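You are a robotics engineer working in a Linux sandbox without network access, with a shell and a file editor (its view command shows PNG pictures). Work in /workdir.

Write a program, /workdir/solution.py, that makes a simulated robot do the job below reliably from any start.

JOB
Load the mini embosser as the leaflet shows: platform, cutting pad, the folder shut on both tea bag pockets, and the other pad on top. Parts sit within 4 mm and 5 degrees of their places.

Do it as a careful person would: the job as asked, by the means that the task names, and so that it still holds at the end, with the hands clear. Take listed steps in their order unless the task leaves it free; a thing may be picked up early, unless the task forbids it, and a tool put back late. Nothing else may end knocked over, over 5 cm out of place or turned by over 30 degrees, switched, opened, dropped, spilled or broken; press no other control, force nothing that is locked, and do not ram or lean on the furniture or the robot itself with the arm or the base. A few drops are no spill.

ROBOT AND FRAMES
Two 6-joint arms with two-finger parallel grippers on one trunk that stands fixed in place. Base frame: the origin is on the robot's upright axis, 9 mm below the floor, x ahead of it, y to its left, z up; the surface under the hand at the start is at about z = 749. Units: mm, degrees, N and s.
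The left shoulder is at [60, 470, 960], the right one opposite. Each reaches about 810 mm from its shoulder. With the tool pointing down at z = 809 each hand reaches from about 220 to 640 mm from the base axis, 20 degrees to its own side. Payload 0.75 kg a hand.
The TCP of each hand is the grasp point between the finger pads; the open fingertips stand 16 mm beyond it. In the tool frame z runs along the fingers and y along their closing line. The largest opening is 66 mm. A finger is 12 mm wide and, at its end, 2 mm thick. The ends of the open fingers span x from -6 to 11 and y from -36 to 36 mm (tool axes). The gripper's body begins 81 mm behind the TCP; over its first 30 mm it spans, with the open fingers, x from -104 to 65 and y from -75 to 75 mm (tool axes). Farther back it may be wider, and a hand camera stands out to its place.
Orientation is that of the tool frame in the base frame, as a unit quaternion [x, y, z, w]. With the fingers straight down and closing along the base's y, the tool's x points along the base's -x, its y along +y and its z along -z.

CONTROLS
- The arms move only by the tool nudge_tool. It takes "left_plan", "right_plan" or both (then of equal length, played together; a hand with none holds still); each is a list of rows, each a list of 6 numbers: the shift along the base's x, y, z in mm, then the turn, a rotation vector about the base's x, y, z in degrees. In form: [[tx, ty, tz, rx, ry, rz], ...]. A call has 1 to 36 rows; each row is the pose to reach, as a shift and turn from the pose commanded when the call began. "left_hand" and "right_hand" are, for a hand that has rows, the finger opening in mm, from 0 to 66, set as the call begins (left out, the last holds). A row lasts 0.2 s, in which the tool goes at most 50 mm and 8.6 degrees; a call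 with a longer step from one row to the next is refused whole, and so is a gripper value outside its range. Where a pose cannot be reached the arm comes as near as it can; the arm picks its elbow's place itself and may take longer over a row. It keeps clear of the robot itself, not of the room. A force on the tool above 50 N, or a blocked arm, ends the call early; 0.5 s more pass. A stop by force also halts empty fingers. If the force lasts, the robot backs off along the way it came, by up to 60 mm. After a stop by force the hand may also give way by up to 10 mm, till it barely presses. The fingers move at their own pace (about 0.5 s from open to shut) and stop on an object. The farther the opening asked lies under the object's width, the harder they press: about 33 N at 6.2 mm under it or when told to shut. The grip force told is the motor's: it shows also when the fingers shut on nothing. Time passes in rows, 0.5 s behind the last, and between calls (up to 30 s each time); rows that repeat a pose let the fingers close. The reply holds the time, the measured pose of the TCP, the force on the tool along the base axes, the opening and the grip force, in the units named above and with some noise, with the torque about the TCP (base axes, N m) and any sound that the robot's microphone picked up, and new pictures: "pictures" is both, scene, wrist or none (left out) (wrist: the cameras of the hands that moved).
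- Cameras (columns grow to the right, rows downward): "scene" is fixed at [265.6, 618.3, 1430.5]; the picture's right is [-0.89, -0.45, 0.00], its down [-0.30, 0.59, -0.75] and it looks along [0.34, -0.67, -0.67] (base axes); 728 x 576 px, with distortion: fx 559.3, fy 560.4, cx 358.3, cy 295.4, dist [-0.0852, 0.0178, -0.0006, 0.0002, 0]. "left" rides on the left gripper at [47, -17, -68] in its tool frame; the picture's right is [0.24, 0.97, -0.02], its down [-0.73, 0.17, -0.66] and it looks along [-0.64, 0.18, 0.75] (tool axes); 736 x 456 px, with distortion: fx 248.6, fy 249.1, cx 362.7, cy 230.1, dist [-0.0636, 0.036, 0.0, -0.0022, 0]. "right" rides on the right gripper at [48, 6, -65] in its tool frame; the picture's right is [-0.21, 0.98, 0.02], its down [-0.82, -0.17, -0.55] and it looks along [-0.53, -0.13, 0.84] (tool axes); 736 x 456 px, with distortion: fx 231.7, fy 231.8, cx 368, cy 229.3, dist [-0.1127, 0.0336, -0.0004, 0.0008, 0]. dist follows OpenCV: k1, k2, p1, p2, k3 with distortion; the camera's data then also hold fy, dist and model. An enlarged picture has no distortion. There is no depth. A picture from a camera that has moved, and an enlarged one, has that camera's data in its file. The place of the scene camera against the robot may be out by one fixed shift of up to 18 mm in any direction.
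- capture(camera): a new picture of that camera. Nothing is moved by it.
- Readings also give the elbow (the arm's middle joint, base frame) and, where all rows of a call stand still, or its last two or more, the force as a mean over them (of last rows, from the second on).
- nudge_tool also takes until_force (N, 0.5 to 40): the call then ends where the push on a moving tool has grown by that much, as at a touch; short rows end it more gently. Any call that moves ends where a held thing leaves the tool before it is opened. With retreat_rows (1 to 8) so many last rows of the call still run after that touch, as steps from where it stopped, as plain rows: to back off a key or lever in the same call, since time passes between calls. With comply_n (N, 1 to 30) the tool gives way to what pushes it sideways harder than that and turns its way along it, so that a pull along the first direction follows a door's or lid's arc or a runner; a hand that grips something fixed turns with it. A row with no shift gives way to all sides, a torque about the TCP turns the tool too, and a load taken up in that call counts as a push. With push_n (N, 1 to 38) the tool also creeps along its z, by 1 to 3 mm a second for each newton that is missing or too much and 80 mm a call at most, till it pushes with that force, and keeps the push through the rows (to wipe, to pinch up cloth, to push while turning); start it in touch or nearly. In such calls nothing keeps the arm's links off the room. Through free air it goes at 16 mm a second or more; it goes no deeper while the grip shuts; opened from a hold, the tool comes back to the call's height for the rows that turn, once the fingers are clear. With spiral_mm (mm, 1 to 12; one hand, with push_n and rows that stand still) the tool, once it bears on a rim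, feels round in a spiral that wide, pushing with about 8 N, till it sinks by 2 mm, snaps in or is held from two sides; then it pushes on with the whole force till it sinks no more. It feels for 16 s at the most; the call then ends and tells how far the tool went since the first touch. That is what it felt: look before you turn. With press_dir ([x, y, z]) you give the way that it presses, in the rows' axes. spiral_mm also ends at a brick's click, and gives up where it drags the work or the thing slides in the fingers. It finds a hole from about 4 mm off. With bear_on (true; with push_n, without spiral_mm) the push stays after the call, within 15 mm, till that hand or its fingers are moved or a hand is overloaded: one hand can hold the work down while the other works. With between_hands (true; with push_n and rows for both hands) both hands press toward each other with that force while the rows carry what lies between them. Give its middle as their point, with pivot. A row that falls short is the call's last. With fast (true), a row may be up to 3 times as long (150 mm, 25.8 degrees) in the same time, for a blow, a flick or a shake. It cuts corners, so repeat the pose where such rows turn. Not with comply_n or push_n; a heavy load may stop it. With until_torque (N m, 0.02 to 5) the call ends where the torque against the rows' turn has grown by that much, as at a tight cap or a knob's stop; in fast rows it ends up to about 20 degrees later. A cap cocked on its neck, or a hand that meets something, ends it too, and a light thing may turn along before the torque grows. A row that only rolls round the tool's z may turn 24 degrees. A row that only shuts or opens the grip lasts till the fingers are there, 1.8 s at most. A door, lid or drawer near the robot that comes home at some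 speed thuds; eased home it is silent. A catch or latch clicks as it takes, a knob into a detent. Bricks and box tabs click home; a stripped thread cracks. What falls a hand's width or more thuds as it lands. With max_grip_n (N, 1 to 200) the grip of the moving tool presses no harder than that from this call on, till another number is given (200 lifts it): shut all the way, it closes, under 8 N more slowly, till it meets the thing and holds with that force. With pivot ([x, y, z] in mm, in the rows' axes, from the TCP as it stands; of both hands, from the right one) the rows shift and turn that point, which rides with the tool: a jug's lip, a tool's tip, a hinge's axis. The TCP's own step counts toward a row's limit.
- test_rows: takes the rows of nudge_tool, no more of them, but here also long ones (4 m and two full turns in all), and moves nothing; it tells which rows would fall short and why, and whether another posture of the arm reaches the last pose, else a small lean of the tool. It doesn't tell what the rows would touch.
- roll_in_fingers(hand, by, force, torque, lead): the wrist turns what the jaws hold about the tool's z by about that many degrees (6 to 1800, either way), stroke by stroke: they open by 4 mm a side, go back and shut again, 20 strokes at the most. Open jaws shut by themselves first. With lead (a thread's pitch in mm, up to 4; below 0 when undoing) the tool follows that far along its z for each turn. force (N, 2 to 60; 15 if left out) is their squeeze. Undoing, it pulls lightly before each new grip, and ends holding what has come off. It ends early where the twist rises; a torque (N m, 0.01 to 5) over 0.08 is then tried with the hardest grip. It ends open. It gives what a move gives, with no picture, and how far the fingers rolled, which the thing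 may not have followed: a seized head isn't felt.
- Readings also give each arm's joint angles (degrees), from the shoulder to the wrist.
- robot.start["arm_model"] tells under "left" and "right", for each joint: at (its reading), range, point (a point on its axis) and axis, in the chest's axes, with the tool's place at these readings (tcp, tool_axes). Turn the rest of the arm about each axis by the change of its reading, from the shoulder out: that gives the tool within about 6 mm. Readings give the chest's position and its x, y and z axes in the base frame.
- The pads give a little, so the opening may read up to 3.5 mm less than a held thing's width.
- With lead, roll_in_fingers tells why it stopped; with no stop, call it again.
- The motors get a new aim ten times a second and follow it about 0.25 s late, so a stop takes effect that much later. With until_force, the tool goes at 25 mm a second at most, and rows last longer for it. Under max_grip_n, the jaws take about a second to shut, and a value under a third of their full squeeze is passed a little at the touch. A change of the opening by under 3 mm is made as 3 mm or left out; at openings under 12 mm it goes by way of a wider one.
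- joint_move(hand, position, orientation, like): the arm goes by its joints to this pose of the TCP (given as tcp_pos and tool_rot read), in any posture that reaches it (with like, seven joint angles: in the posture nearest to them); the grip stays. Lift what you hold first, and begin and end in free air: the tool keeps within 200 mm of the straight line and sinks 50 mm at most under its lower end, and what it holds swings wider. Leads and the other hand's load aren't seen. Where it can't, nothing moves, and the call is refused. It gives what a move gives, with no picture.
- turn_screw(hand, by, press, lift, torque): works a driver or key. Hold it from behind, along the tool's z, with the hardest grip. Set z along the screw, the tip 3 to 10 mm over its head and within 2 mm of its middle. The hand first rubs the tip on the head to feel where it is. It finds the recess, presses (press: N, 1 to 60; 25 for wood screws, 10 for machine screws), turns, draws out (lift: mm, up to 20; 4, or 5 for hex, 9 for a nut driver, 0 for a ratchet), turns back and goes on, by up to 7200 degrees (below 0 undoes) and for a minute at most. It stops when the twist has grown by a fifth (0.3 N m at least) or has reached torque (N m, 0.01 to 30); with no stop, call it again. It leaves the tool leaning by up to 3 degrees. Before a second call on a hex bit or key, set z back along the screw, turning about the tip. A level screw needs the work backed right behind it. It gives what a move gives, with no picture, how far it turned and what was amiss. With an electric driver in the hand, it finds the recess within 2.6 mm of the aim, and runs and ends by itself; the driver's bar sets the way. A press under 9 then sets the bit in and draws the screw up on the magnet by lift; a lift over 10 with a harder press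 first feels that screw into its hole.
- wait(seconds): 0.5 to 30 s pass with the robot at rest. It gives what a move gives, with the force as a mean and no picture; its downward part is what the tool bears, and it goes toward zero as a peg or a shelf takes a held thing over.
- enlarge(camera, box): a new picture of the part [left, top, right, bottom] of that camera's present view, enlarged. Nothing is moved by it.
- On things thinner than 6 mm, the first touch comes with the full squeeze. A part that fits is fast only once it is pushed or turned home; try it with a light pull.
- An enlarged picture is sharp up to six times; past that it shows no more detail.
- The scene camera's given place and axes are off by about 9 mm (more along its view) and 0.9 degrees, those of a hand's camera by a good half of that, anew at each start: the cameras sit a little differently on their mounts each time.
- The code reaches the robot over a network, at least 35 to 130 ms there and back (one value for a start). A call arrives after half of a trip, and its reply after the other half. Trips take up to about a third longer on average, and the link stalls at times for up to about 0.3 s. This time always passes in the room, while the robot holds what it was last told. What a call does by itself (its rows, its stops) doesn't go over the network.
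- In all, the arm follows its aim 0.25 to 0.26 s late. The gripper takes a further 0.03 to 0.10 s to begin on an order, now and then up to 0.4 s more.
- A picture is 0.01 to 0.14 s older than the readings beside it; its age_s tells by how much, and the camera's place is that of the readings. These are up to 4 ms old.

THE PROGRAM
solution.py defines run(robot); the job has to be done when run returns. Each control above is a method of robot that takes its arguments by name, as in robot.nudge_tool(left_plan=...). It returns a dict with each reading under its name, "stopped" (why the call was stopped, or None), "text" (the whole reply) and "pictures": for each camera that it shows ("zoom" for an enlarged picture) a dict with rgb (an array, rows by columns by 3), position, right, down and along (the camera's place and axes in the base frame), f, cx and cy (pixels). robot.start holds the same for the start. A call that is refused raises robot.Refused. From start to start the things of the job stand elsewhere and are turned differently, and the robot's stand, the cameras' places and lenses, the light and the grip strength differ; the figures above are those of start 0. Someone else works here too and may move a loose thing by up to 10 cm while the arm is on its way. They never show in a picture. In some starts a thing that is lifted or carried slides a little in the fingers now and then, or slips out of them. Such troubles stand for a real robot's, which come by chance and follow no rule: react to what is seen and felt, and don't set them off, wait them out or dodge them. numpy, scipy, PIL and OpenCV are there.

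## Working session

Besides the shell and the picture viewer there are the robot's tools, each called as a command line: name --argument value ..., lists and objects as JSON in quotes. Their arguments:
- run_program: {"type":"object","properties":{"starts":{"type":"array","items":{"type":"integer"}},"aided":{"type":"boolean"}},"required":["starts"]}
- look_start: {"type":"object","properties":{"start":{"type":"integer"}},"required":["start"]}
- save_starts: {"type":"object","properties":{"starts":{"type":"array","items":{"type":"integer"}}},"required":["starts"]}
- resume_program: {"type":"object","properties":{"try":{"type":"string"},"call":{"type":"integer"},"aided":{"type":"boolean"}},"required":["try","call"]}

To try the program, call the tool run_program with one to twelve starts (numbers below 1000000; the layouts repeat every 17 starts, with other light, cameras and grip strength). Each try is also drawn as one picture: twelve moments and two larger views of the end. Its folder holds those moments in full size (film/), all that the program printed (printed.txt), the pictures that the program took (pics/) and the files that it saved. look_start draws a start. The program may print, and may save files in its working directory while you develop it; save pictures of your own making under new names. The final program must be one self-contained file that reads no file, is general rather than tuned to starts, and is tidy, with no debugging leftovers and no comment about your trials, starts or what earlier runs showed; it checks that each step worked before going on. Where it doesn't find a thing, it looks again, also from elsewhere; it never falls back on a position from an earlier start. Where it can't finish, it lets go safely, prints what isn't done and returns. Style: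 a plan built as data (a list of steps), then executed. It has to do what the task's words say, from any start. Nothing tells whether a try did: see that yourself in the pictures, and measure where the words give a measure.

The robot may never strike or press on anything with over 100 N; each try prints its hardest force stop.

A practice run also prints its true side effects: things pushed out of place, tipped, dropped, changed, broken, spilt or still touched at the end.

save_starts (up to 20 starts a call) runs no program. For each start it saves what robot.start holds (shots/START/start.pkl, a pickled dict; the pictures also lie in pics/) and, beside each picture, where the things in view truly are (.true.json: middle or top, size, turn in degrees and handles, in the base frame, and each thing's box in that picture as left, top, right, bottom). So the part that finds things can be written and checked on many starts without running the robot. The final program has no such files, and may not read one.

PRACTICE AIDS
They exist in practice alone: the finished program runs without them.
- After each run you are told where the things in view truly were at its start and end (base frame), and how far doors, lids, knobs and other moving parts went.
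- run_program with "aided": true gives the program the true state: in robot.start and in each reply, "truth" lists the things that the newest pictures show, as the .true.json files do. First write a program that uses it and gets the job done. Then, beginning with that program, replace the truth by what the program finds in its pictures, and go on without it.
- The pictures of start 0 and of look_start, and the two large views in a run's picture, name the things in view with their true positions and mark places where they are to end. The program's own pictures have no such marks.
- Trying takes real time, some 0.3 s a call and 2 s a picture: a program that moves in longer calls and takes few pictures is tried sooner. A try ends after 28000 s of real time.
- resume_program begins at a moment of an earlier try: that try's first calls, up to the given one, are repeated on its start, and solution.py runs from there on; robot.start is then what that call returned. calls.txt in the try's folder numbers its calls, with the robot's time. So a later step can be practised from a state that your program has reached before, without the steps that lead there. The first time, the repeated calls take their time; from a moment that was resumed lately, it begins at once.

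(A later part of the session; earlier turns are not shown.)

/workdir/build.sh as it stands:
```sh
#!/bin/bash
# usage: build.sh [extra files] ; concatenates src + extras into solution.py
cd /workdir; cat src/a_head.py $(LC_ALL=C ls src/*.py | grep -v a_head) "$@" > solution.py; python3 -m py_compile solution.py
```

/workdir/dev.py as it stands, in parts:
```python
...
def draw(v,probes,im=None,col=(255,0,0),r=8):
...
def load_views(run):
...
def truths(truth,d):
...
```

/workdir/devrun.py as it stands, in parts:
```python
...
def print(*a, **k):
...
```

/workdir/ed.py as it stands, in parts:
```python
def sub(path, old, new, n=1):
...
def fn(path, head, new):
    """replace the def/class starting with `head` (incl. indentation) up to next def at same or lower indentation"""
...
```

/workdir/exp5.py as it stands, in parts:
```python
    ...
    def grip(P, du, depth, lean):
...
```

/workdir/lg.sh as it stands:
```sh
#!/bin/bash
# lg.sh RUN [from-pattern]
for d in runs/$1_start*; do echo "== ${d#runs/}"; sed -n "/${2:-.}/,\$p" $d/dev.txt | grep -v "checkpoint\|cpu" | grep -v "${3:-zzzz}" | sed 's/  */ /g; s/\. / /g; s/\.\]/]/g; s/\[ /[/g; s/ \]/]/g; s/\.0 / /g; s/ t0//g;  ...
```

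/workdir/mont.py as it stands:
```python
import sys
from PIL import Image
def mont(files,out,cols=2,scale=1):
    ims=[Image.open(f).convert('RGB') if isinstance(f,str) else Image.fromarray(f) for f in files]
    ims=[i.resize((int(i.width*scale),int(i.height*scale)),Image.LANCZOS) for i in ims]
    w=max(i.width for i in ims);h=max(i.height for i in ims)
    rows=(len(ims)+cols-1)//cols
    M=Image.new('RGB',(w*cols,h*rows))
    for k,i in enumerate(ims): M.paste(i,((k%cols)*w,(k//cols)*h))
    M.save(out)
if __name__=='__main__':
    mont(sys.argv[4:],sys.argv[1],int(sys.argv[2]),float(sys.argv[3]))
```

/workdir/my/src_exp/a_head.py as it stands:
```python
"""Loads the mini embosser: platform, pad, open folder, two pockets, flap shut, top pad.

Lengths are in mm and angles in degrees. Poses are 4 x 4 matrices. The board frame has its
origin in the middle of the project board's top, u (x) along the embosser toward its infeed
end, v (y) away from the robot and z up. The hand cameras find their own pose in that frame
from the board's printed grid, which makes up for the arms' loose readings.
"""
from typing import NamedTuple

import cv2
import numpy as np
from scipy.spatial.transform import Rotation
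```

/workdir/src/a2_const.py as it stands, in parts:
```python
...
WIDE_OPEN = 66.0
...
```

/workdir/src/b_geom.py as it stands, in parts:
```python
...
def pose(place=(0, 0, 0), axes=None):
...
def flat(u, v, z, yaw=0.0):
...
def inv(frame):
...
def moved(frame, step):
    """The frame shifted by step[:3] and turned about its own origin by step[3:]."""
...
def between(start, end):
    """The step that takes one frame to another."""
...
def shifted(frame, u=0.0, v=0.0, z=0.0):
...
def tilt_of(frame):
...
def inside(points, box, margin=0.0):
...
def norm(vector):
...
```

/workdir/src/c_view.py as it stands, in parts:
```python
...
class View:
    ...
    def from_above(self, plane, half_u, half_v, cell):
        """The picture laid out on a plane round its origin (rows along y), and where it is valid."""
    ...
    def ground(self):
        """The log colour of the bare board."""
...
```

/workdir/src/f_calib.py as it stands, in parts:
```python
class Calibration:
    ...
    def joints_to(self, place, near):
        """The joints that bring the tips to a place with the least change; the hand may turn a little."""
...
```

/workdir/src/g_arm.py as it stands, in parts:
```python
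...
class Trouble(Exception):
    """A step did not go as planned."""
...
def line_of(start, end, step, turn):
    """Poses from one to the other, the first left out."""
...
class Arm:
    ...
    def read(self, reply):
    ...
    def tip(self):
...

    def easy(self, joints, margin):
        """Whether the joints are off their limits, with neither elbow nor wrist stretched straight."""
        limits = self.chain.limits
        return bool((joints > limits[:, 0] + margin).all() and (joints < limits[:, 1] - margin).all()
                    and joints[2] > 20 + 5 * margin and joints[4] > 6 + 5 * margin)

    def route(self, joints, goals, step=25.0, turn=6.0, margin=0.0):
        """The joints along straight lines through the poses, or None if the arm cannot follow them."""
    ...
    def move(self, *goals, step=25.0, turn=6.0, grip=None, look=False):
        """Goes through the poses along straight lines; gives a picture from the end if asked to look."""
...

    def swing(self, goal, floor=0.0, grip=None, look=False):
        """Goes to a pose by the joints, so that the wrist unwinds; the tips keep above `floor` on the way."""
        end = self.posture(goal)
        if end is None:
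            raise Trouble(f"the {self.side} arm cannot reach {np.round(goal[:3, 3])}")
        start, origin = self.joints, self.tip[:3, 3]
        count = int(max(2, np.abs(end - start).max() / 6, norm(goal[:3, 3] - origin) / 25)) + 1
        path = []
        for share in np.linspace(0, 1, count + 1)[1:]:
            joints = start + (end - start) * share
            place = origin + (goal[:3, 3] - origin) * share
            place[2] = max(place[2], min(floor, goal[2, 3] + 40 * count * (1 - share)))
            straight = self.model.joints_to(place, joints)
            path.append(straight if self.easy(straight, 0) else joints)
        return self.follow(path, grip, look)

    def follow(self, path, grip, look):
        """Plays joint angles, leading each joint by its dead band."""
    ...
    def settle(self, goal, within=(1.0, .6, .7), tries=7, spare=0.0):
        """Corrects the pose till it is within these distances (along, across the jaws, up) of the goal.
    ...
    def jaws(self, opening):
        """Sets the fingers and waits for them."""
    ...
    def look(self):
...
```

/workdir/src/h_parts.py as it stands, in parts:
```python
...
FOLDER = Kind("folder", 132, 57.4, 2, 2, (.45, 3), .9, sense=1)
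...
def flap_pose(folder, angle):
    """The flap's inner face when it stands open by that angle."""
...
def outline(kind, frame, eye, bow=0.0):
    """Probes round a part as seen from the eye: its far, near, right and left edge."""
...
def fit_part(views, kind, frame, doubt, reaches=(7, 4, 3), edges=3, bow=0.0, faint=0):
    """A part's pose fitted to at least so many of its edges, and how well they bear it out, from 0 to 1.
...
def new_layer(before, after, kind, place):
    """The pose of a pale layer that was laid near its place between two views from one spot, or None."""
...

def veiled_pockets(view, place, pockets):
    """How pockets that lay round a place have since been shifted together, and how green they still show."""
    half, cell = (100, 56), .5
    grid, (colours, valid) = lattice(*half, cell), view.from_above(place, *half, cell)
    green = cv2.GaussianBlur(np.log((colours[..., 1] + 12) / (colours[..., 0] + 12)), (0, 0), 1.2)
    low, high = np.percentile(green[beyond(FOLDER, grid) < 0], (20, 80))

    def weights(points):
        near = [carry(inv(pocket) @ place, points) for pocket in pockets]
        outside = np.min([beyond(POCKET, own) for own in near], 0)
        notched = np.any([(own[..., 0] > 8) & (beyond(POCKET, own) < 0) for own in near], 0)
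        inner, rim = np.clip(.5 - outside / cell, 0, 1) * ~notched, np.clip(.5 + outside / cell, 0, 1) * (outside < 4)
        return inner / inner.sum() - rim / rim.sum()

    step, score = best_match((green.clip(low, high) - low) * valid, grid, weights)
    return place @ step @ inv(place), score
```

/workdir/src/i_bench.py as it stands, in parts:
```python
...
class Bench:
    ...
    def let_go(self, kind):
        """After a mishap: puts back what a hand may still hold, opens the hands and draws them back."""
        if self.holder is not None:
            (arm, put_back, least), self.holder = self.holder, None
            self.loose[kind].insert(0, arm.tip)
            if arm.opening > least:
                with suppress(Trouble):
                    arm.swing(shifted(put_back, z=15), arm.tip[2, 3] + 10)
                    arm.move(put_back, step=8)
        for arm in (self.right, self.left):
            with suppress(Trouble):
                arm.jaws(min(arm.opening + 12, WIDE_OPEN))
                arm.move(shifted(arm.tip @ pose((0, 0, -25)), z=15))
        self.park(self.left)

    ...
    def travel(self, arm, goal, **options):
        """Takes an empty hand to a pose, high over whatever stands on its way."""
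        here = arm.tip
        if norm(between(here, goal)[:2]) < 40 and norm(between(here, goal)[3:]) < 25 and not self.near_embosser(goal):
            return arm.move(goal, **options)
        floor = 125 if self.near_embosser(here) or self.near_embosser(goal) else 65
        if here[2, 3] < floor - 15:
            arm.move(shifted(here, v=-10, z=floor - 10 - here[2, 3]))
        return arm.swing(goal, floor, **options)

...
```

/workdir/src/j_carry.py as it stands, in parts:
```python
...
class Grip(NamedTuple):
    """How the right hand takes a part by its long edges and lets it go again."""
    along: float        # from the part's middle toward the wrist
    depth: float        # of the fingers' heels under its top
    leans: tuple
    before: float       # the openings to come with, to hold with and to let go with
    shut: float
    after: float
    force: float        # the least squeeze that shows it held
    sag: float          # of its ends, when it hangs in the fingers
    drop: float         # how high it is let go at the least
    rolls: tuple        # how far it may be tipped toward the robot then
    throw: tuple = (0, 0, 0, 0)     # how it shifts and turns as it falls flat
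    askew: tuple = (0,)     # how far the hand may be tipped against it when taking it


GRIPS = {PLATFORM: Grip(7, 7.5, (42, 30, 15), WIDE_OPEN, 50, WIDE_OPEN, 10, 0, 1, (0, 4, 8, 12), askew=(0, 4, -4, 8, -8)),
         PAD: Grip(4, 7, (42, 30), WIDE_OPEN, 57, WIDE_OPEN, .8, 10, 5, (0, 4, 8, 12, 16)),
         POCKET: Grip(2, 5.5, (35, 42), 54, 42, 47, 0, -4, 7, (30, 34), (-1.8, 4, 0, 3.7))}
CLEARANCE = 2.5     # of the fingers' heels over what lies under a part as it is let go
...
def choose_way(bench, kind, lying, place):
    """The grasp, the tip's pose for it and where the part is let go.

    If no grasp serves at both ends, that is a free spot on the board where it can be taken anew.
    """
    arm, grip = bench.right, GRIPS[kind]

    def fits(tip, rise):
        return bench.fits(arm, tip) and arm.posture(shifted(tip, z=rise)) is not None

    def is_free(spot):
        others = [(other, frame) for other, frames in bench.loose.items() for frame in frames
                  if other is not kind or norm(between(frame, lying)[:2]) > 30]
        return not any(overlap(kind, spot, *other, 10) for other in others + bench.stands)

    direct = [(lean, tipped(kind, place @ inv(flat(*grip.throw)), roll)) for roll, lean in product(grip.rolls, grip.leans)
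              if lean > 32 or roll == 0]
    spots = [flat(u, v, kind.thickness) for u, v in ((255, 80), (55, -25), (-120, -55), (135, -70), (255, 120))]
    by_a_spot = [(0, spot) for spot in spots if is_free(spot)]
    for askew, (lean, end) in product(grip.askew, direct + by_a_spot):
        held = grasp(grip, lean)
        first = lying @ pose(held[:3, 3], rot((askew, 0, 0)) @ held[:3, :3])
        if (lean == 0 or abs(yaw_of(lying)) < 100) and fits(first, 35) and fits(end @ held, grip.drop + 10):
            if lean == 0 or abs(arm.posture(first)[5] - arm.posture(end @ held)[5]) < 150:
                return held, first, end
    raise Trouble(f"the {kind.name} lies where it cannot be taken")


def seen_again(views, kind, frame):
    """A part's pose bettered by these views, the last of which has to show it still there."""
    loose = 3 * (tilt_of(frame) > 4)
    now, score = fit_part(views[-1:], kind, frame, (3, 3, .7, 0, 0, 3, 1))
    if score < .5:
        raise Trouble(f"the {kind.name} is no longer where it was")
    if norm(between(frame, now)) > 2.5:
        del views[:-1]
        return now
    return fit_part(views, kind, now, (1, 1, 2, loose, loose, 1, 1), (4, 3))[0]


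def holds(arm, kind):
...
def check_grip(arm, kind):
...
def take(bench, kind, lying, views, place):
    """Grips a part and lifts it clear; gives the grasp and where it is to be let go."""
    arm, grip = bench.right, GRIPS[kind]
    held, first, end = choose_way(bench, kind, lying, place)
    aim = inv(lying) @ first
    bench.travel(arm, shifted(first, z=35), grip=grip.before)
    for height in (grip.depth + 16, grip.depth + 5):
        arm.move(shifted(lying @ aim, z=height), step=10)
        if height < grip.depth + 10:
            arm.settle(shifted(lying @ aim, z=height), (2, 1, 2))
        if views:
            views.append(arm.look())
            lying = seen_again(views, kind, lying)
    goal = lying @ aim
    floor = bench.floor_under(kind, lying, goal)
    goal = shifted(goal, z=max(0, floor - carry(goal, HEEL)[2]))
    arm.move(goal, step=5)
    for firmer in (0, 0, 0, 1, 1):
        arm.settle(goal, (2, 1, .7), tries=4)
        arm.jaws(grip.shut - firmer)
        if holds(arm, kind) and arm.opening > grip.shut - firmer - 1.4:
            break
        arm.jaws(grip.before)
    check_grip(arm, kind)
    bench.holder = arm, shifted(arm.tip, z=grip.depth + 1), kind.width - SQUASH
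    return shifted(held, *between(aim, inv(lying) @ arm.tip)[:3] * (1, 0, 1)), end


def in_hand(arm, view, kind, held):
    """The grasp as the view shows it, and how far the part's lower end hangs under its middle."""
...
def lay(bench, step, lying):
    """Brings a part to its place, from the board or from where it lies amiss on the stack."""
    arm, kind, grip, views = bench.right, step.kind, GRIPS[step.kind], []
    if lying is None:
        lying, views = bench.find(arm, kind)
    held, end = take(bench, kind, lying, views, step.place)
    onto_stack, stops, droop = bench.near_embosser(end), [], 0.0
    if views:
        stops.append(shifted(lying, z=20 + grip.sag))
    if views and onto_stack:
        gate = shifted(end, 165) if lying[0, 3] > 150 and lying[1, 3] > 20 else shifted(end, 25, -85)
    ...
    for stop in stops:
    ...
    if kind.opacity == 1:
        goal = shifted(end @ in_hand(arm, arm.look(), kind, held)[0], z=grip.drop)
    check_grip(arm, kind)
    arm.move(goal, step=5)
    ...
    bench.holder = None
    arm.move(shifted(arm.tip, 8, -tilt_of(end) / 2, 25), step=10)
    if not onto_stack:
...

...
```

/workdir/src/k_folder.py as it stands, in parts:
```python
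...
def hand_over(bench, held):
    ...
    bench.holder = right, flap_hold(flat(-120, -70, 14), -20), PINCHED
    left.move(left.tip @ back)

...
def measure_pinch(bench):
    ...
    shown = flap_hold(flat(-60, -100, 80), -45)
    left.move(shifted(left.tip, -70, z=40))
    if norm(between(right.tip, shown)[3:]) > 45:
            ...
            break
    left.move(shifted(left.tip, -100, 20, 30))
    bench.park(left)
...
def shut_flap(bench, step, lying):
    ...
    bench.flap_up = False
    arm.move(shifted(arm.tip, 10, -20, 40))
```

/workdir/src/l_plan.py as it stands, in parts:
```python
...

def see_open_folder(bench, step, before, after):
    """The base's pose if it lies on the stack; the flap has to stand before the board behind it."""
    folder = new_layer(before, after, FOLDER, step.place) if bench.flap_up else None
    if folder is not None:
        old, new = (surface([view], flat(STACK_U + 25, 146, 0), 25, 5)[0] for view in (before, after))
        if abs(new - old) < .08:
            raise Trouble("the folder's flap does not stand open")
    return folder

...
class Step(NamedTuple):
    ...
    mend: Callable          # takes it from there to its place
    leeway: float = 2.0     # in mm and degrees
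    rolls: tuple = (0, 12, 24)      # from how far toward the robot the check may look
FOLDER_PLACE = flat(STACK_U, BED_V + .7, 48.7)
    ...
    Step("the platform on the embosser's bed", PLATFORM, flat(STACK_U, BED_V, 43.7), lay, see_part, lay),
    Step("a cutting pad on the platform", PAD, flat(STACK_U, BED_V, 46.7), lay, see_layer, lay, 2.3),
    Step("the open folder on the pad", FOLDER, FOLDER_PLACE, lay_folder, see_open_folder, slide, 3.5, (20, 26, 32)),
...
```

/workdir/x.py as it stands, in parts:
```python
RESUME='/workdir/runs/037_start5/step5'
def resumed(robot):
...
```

View /workdir/my/a.png

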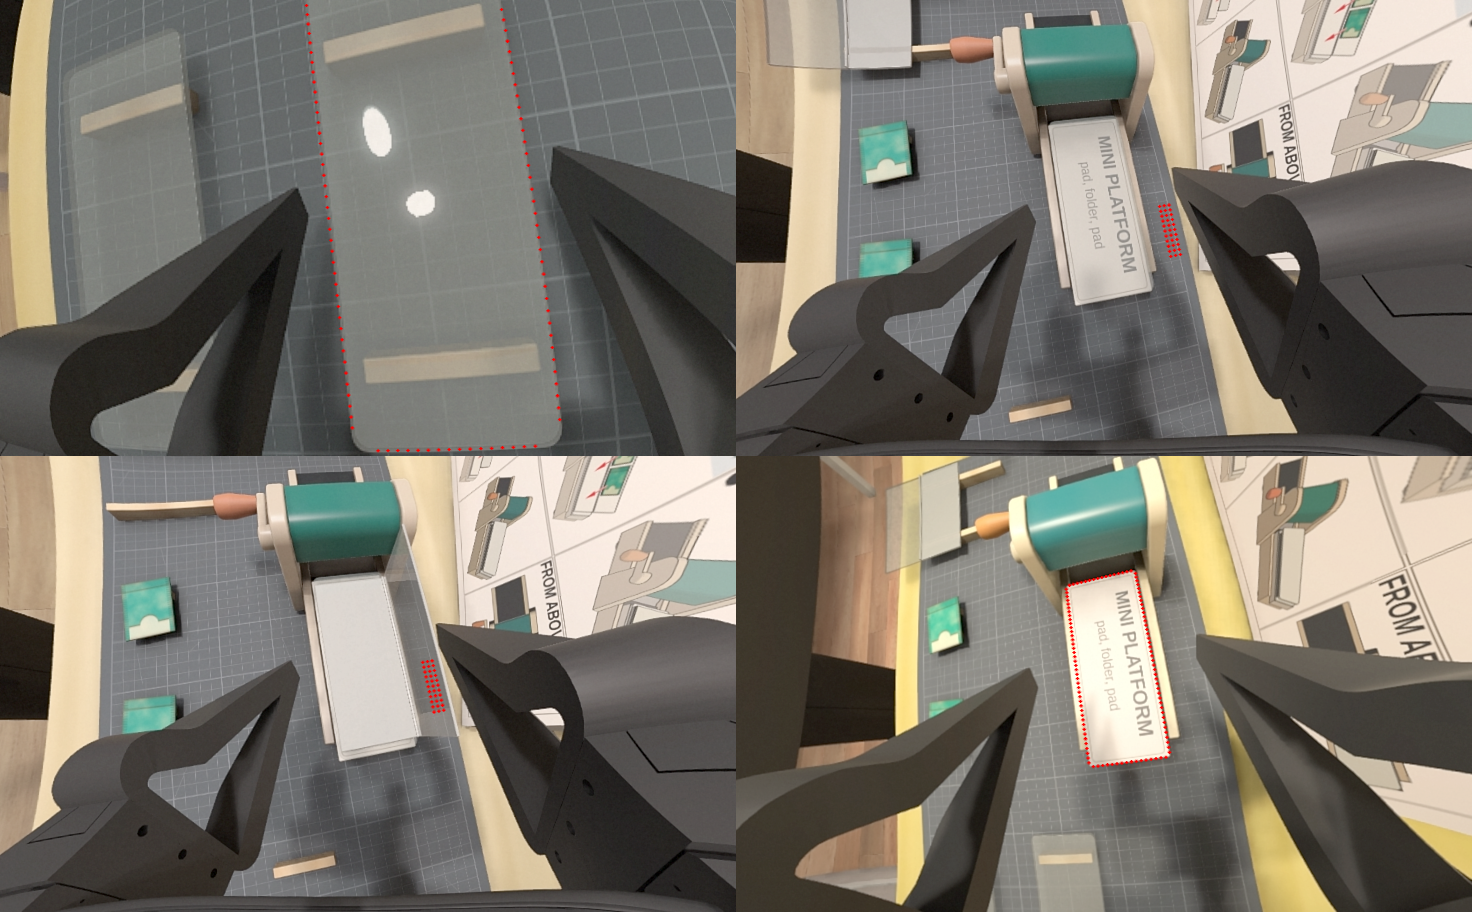

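```bash
cd /workdir && cat > t.py <<'E'
from dev import *
import re
def change(before,after,plane,hx,hy):
    (old,a),(new,b)=(v.from_above(plane,hx,hy,.8) for v in(before,after))
    diff=np.abs(np.log((new+12)/(old+12))-after.ground()+before.ground()).mean(2).astype(np.float32)
    diff=cv2.morphologyEx(diff,cv2.MORPH_OPEN,np.ones((3,3),np.uint8))
    return np.percentile(diff[a&b],(50,80,90,95)),(diff[a&b]>.2).mean()
for run,cs in(('041_start3',(86,141)),('041_start4',(99,140)),('041_start0',(137,178)),('041_start6',(89,128)),('041_start3',(86,97)),('041_start2',(130,171)),('041_start2',(130,240)),('041_start1',(76,108))):
    V,d=load_views(run);a,b=(min(V,key=lambda l:abs(l.call-c))() for c in cs);print(run,cs,*change(a,b,flap_pose(FOLDER_PLACE,90)@pose((0,3,0)),62,25))
for run in ('040','041_start0','041_start6','037_start5'):
    V,d=load_views(run)
    for c,k in re.findall(r'\[(\d+)\] CHECK (pocket|flap|folder)',open(glob.glob(f'runs/{run}*/dev.txt')[0]).read())[-7:]:
        v=[l for l in V if l.call==int(c)][0]();T=[t[1] for t in truths(v.truth,d) if t[0] is FOLDER][0]
        g=shifted(FOLDER_PLACE,z=4*(k=='flap'));f,s=fit_part([v],FOLDER,g,(3,3,.2,0,0,3,0),(7,4,3),faint=1)
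        print(run[-1],c,k,between(T,f)[[0,1,5]].round(1),round(s,2),end=' | ')
    print()
E
python3 t.py
```

```text
041_start3 (86, 141) [0.08 0.16 0.28 0.39] 0.164021164021164
041_start4 (99, 140) [0.06 0.19 0.21 0.22] 0.14206698760626857
041_start0 (137, 178) [0.09 0.19 0.21 0.21] 0.1417082357731854
041_start6 (89, 128) [0.1  0.25 0.27 0.27] 0.29509364820846906
041_start3 (86, 97) [0.01 0.03 0.05 0.07] 0.0
041_start2 (130, 171) [0.01 0.02 0.03 0.05] 0.0
041_start2 (130, 240) [0.04 0.11 0.2  0.38] 0.10293518141051773
041_start1 (76, 108) [0.02 0.04 0.05 0.07] 0.0
0 8 pocket [ 0.3  1.8 -0.1] 0.96 | 0 16 pocket [ 0.1  1.8 -0.3] 1.0 | 0 24 pocket [ 0.3  1.9 -0.3] 0.91 | 0 32 pocket [ 0.1  1.8 -0.3] 0.88 | 0 40 pocket [-0.3  2.1 -0.4] 0.96 | 0 50 pocket [ 0.1  2.1 -0.4] 0.96 | 0 59 flap [-0.2  0.4 -0. ] 0.46 | 
0 178 folder [-1.2 -2.4  0.6] 1.0 | 0 202 pocket [-1.6  2.3  1. ] 0.96 | 0 212 pocket [-1.4  2.4  1. ] 0.96 | 0 235 pocket [-1.5  2.5  1. ] 0.96 | 0 243 pocket [-1.3  2.7  0.9] 0.96 | 0 254 flap [-1.9 -0.2 -0. ] 0.35 | 
6 165 pocket [4.9 1.6 0.1] 0.37 | 6 173 pocket [3.7 1.9 0.5] 0.34 | 6 182 pocket [ 5.6  2.2 -0. ] 0.36 | 6 190 pocket [4.7 1.8 0.2] 0.34 | 6 213 pocket [-0.1  1.8  0.1] 0.47 | 6 223 pocket [-0.1  1.  -1.5] 0.76 | 6 233 flap [-1.3 -0.7 -0.3] 0.42 | 
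5 115 pocket [-0.2  2.3 -0.3] 0.46 | 5 134 pocket [-0.6  1.8 -0.3] 0.47 | 5 142 flap [-1.3  1.5 -0.4] 0.77 | 5 150 flap [-1.2  1.5 -0.6] 0.76 | 5 158 flap [-1.3  1.6 -0.6] 0.85 | 5 166 flap [-1.2  1.9 -0.4] 0.77 | 5 174 flap [-1.3  1.7 -0.5] 0.71 | 
```

```bash
cd /workdir && cat > t.py <<'E'
from dev import *
V,d=load_views('041_start2')
for c,n,r in d['replies']:
    if 29<=c<=34 or 52<=c<=55 or 69<=c<=78: print(c,r.get('right_joint angles'),r.get('right_opening'))
print(d['start']['arm_model']['right']['range'])
E
python3 t.py; sed -n 1,12p runs/041_start2/dev.txt | sed 's/  */ /g' | cut -c1-150 | grep took; python3 tr.py 041_start3 85 100 folder;  python3 tc.py 041_start6 236 288 pad
```

```text
29 [21.9, 65.8, 0.0, 35.2, 2.5, 77.9, -64.0] 66.0
30 [22.0, 65.8, 0.0, 35.1, 2.2, 77.6, -63.9] 66.0
31 [21.9, 65.6, 0.0, 35.4, 2.7, 77.4, -64.2] 66.0
32 [21.9, 65.4, 0.0, 35.8, 2.6, 77.3, -64.0] 66.0
33 [21.9, 65.4, 0.0, 35.5, 2.6, 77.9, -64.0] 57.5
34 [21.8, 63.6, 0.0, 35.5, 2.6, 80.3, -64.0] 57.5
52 [21.9, 65.8, 0.0, 35.2, 2.4, 77.9, -63.6] 66.0
53 [22.0, 65.7, 0.0, 35.7, 2.4, 77.4, -63.8] 66.0
54 [22.0, 64.9, 0.0, 36.3, 2.6, 76.9, -63.8] 66.0
55 [22.0, 64.8, 0.0, 36.6, 2.6, 76.8, -63.8] 57.5
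69 [22.0, 61.9, 0.0, 38.1, 2.5, 78.7, -64.2] 66.0
70 None None
71 [22.0, 62.9, 0.0, 38.2, 2.4, 77.7, -63.7] 66.0
72 None None
73 [22.0, 63.2, 0.0, 39.5, 2.4, 75.3, -63.7] 66.0
74 [22.1, 63.2, 0.0, 40.0, 2.4, 75.2, -63.7] 66.0
75 [22.1, 63.2, 0.0, 39.9, 2.4, 75.2, -63.7] 57.5
76 [21.4, 69.2, 0.0, 24.1, 4.3, 88.9, -64.9] 57.5
77 [18.3, 58.1, 0.0, 46.4, 4.6, 78.5, 34.3] 57.5
78 [16.3, 51.7, 0.0, 58.9, 5.1, 71.5, 98.9] 57.5
[[-175.0, 175.0], [-104.0, 70.0], [0.0, 0.0], [2.0, 178.0], [-175.0, 175.0], [-105.0, 126.0], [-175.0, 175.0]]
[33] took platform [188.4 120.8 13.4] 169.4 t0 TRUE[190. 118. 7.] 169.0 t0 open 57.5 28.9 held [-6.39 0. -7.98] end [255. 80. 13.5] 0.0 t0
[55] took platform [188. 120.5 13.2] 169.2 t0 TRUE[189. 118. 7.] 169.0 t0 open 57.5 28.6 held [-4.94 0. -6.91] end [255. 80. 13.5] 0.0 t0
[75] took platform [189. 115.9 13.5] 169.3 t0 TRUE[190. 114. 7.] 169.0 t0 open 57.5 29.1 held [-5.16 0. -8.03] end [255. 80. 13.5] 0.0 t0
[97] took platform [254.5 80.2 13.1] 0.0 t0 TRUE[255. 78. 7.] 0.0 t0 open 57.0 28.8 held [ 3.64 0. -3.93] end [15. 75. 43.7] 0.0 t0
85 folder [-232,-112,13] 179 0  | flap [-233,-169,13]   180.0 ; 
236 66.0 [220, -100, 12] 1 0 ; 237 66.0 [220, -100, 12] 1 0 ; 239 66.0 [220, -100, 12] 1 0 ; 241 66.0 [220, -100, 12] 1 0 ; 242 55.7 [220, -100, 12] 1 4 ; 243 58.1 [218, -98, 11] 1 0 ; 244 58.1 [218, -98, 11] 1 0 ; 245 58.1 [218, -98, 11] 1 0 ; 246 66.0 [218, -98, 11] 1 0 ; 247 66.0 [218, -98, 11] 1 0 ; 248 66.0 [218, -98, 11] 1 0 ; 249 66.0 [218, -98, 11] 1 0 ; 250 66.0 [218, -98, 11] 1 0 ; 251 66.0 [218, -98, 11] 1 0 ; 252 66.0 [13, 76, 45] 1 0 ; 253 66.0 [218, -98, 11] 1 0 ; 254 66.0 [218, -98, 11] 1 0 ; 255 66.0 [218, -98, 11] 1 0 ; 257 66.0 [218, -98, 11] 1 0 ; 259 66.0 [218, -98, 11] 1 0 ; 260 66.0 [218, -98, 11] 1 0 ; 261 55.7 [219, -99, 14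] 0 2 ; 262 58.1 [218, -96, 11] 0 0 ; 263 58.1 [218, -96, 11] 0 0 ; 264 58.1 [218, -96, 11] 0 0 ; 265 66.0 [218, -96, 11] 0 0 ; 266 66.0 [218, -96, 11] 0 0 ; 267 66.0 [218, -96, 11] 0 0 ; 268 66.0 [218, -96, 11] 0 0 ; 269 66.0 [218, -96, 11] 0 0 ; 270 66.0 [218, -96, 11] 0 0 ; 271 66.0 [13, 76, 45] 1 0 ; 272 66.0 [218, -96, 11] 0 0 ; 273 66.0 [218, -96, 11] 0 0 ; 274 66.0 [218, -96, 11] 0 0 ; 276 66.0 [218, -96, 11] 0 0 ; 278 66.0 [218, -96, 11] 0 0 ; 279 66.0 [218, -96, 11] 0 0 ; 280 55.4 [217, -97, 14] 0 3 ; 281 65.6 [217, -97, 12] 0 0 ; 282 55.0 [217, -95, 11] 0 5 ; 283 66.0 [217, -95, 11] 0 0 ; 284 55.4 [217, -98, 10] 0 6 ; 285 66.0 [217, -97, 11] 0 1 ; 286 54.8 [217, -95, 11] 0 4 ; 287 65.8 [217, -95, 11] 0 0 ; 288 56.3 [217, -97, 12] 1 4 ; 
```

```bash
cd /workdir && cat > solution.py <<'E'
def run(robot):
    def j(x,n=2):
        r=robot.nudge_tool(right_plan=[[0]*6]*n,right_hand=x);return r['right_opening']
    for ask,frm in ((57.9,66),(57.5,66),(57.0,66),(57.9,63),(57.9,61.5),(58.4,66)):
        out=[]
        for i in range(6):
            j(frm);out.append((j(ask),j(ask)))
        print(ask,frm,' '.join(f'{a}/{b}' for a,b in out))
    j(66);robot.nudge_tool(right_plan=[[0,0,25,0,0,0]]*2)
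    print([(x,j(66) and j(x)) for x in (57,57.3,57.5,57.7,57.9,42,42.4,42.6,42.9)])
E
```

```text
(no output)
```

resume_program --try "041_start6" --call 241

```text
start 6: the program ran to its end; ended at 671 s after 128 calls; force stops 0; side effects: the hand isn't clear of mini pad1; picture: runs/042_start6/film.png
truly, at the start (base frame, mm): mini platform middle [502.0, -410.0, 758.0], turned 81.0 degrees; mini cutting pad middle [417.0, -393.0, 763.0], turned -97.0 degrees; mini embossing folder middle [351.0, 73.0, 764.0], turned 84.0 degrees; small tea bag pocket middle [336.0, -88.0, 762.0], turned -91.0 degrees; small tea bag pocket middle [324.0, -202.0, 762.0], turned -99.0 degrees; mini cutting pad middle [315.0, -382.0, 763.0], turned -95.0 degrees; mini folder flap middle [295.0, 78.0, 764.0], turned to 180.0 degrees (shut 0.0, open 180.0); mini crank middle [501.0, -88.0, 817.0], turned to -0.0 degrees (shut 0.0, open 360.0); mini embosser middle [518.0, -120.0, 800.0], turned -96.0 degrees; mini roller middle [521.0, -97.0, 770.0], turned to -0.0 degrees (shut 0.0, open 360.0); grey project board middle [437.0, -174.0, 751.0], turned -96.0 degrees
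truly, at the end (base frame, mm): mini platform middle [510.0, -196.0, 788.0], turned -96.0 degrees; mini cutting pad middle [511.0, -195.0, 796.0], turned -95.0 degrees; mini embossing folder middle [510.0, -195.0, 799.0], turned -94.0 degrees; small tea bag pocket middle [511.0, -166.0, 800.0], turned -99.0 degrees; small tea bag pocket middle [506.0, -227.0, 800.0], turned -95.0 degrees; mini cutting pad middle [317.0, -382.0, 763.0], turned -95.0 degrees; grey project board middle [437.0, -174.0, 751.0], turned -96.0 degrees; mini folder flap middle [510.0, -195.0, 802.0], turned to -0.0 degrees (shut 0.0, open 180.0); mini crank middle [501.0, -88.0, 817.0], turned to -0.6 degrees (shut 0.0, open 360.0); mini embosser middle [518.0, -120.0, 800.0], turned -96.0 degrees
truly, parts that move: mini folder flap turns from 0 (shut) to 180 (open) degrees: 180 at the start, -0 to 180 on the way, -0 at the end; mini crank turns from 0 (shut) to 360 (open) degrees: -0 at the start, -0.6 to -0 on the way, -0.6 at the end; mini roller turns from 0 (shut) to 360 (open) degrees: -0 at the start, -0.6 to -0 on the way, -0.6 at the end
57.9 66 58.1/58.1 58.1/58.1 58.1/58.1 58.1/58.1 58.1/58.1 58.1/58.1
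57.5 66 57.9/57.9 58.1/58.1 58.1/58.1 57.9/57.9 58.1/58.1 58.1/58.1
57.0 66 55.7/55.7 57.6/57.6 57.6/57.6 57.9/57.9 57.9/57.9 57.9/57.9
57.9 63 58.1/58.1 58.1/58.1 58.1/58.1 58.1/58.1 58.1/58.1 58.1/58.1
57.9 61.5 58.1/58.1 58.1/58.1 58.1/58.1 58.1/58.1 58.1/58.1 58.1/58.1
58.4 66 58.1/58.1 58.1/58.1 58.1/58.1 58.1/58.1 58.1/58.1 58.1/58.1
[(57, 57.0), (57.3, 57.0), (57.5, 57.0), (57.7, 58.1), (57.9, 58.1), (42, 42.0), (42.4, 42.0), (42.6, 42.9), (42.9, 42.9)]
```

```bash
cd /workdir && cat > t.py <<'E'
from ed import *
sub('j_carry','''    throw: tuple = (0, 0, 0, 0)     # how it shifts and turns as it falls flat
''','''    throw: float = 0.0      # how far it glides on as it falls flat
''')
sub('j_carry','WIDE_OPEN, 57, WIDE_OPEN','WIDE_OPEN, 57.2, WIDE_OPEN')
sub('j_carry','54, 42, 47, 0, -4, 7, (30, 34), (-1.8, 4, 0, 3.7))','54, 42.2, 47, 0, -4, 7, (30, 34), 4)')
sub('j_carry','place @ inv(flat(*grip.throw))','shifted(place, v=-grip.throw)')
sub('j_carry','(3, 3, .7, 0, 0, 3, 1))','(3, 3, .7, 0, 0, 3, 1), edges=2)')
sub('j_carry','''    for firmer in (0, 0, 0, 1, 1):
        arm.settle(goal, (2, 1, .7), tries=4)
        arm.jaws(grip.shut - firmer)
        if holds(arm, kind) and arm.opening > grip.shut - firmer - 1.4:
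            break
        arm.jaws(grip.before)
    check_grip(arm, kind)
''','''    for firmer, overrun in ((0, 1.2), (0, 1.2), (0, 3), (1, 3), (1, 3)):
        arm.settle(goal, (2, 1, .7), tries=4)
        arm.jaws(grip.shut - firmer)
        if holds(arm, kind) and arm.opening > grip.shut - overrun:
            break
        arm.jaws(grip.before)
    if arm.opening < grip.shut - .7:
        arm.jaws(arm.opening)       # else the jaws would open again by their least step
    check_grip(arm, kind)
''')
sub('j_carry','''        stops.append(shifted(lying, z=20 + grip.sag))''','''        stops.append(shifted(arm.tip @ inv(held), z=20 + grip.sag))''')
sub('j_carry','''        goal = shifted(end @ in_hand(arm, arm.look(), kind, held)[0], z=grip.drop)
''','''        slid = between(held, in_hand(arm, arm.look(), kind, held)[0])
        goal = moved(goal, slid * (norm(slid) > 2.5))
''')
sub('j_carry','''    arm.move(shifted(arm.tip, 8, -tilt_of(end) / 2, 25), step=10)''','''    arm.draw_back(8, -tilt_of(end) / 2, 25)''')
sub('g_arm','''    def swing(self''','''    def draw_back(self, *way):
        """Shifts the empty hand out of a tight spot; where it cannot go straight, it turns a little."""
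        goal, path = shifted(self.tip, *way), [self.joints]
        for via in line_of(self.tip, goal, 15, 6):
            path.append(np.clip(self.model.joints_to(via[:3, 3], path[-1]), *self.room(.3)))
        self.follow(self.route(self.joints, [goal], 15) or path[1:], None, False)

    def swing(self''')
fn('g_arm','    def easy(','''
    def room(self, margin):
        """The joints' least and greatest angles, with neither elbow nor wrist stretched straight."""
        low, high = (self.chain.limits + (margin, -margin)).T
        low[[2, 4]] = 20 + 5 * margin, 6 + 5 * margin
        return low, high

    def easy(self, joints, margin):
        return bool(inside(joints, self.room(margin)))
''')
sub('i_bench','''                arm.move(shifted(arm.tip @ pose((0, 0, -25)), z=15))''','''                arm.draw_back(*((0, 0, 15) - 25 * arm.tip[:3, 2]))''')
sub('i_bench','''            arm.move(shifted(here, v=-10, z=floor - 10 - here[2, 3]))''','''            arm.draw_back(0, -10, floor - 10 - here[2, 3])''')
sub('k_folder','left.move(shifted(left.tip, -70, z=40))','left.draw_back(-70, 0, 40)')
sub('k_folder','left.move(shifted(left.tip, -100, 20, 30))','left.draw_back(-100, 20, 30)')
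sub('k_folder','    left.move(left.tip @ back)','    left.draw_back(*left.tip[:3, :3] @ back[:3, 3])')
sub('k_folder','arm.move(shifted(arm.tip, 10, -20, 40))','arm.draw_back(10, -20, 40)')
sub('h_parts','''def veiled_pockets(''','''def change(before, after, plane, half_x, half_y):
    """How much the colours differ over a good part of a patch between two views from one spot."""
    (old, was_seen), (new, is_seen) = (view.from_above(plane, half_x, half_y, .8) for view in (before, after))
    step = np.abs(np.log((new + 12) / (old + 12)) - after.ground() + before.ground()).mean(2) * (was_seen & is_seen)
    return float(np.percentile(cv2.morphologyEx(step, cv2.MORPH_OPEN, np.ones((3, 3), np.uint8)), 80))


def veiled_pockets(''')
fn('l_plan','def see_open_folder(','''
def see_open_folder(bench, step, before, after):
    """The base's pose if it lies on the stack; the flap has to stand and veil what is behind it."""
    folder = new_layer(before, after, FOLDER, step.place) if bench.flap_up else None
    if folder is not None and change(before, after, flap_pose(folder, 90) @ pose((0, 3, 0)), 62, 25) < .07:
        raise Trouble("the folder's flap does not stand open")
    return folder
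''')
sub('l_plan','leeway: float = 2.0 ','leeway: float = 2.3 ')
sub('l_plan',', lay, 2.3)',', lay)',0)
E
python3 t.py; cat > t.py <<'E'
from dev import *
V,d=load_views('041_start3');v=[l for l in V if l.call==90][0]()
f,s=fit_part([v],FOLDER,flat(-232,-112.7,14,179),(3, 3, .7, 0, 0, 3, 1),edges=2);print(f[:3,3],s)
mont([draw(v,np.vstack(outline(FOLDER,f,v.frame[:3,3])))],'my/a.png',1,.8)
E
python3 t.py
```

```text
[-232.75 -111.82   14.03] 0.9819819819819819
```

View /workdir/my/a.png

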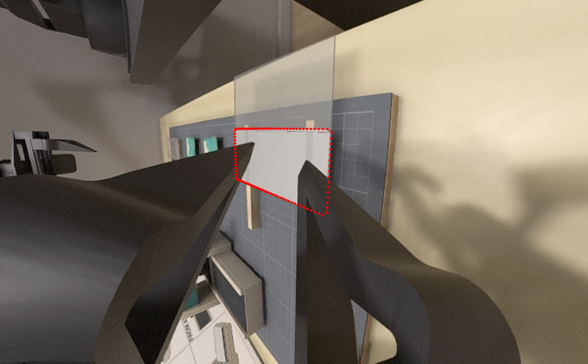

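```bash
cd /workdir && cat > t.py <<'E'
from ed import *
fn('j_carry','def seen_again(','''
def seen_again(views, kind, frame):
    """A part's pose bettered by these views, the last of which has to show it still there."""
    loose = 3 * (tilt_of(frame) > 4)
    by_all, agreement = fit_part(views, kind, frame, (1.5, 1.5, 2.5, loose, loose, 1.5, 1), (12, 7, 4, 3))
    for guess in (by_all, frame) if agreement > .6 else (frame,):
        now, score = fit_part(views[-1:], kind, guess, (3, 3, .7, 0, 0, 3, 1), edges=2)
        if score > .5 and guess is by_all and norm(between(guess, now)) < 1.5:
            return by_all
    if score < .5:
        raise Trouble(f"the {kind.name} is no longer where it was")
    del views[:-1]
    return now
''')
E
python3 t.py; ./build.sh devlog.py devrun.py; cat > lq.sh <<'E'
#!/bin/bash
# very compact log
./lg.sh $1 "${2:-.}" "pinch \|hand \[\|took\|scooped\|measured \[\|heard: thud\|CHECK [a-z]* None" | sed 's/CHECK //; s/ T\[[^]]* 7[6-9]\] t/ f/; s/stopped in row [0-9]* //; s/; the commanded.*//; s/ [45][0-9]\.[0-9]\]/]/; s/ [345][0-9]\]/]/g; s/PRINT [^:]*: /P /' | cut -c1-90 | tr '\n' '|' | sed 's/==/\n==/g'; echo
E
chmod +x lq.sh
```

```text
(no output)
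```

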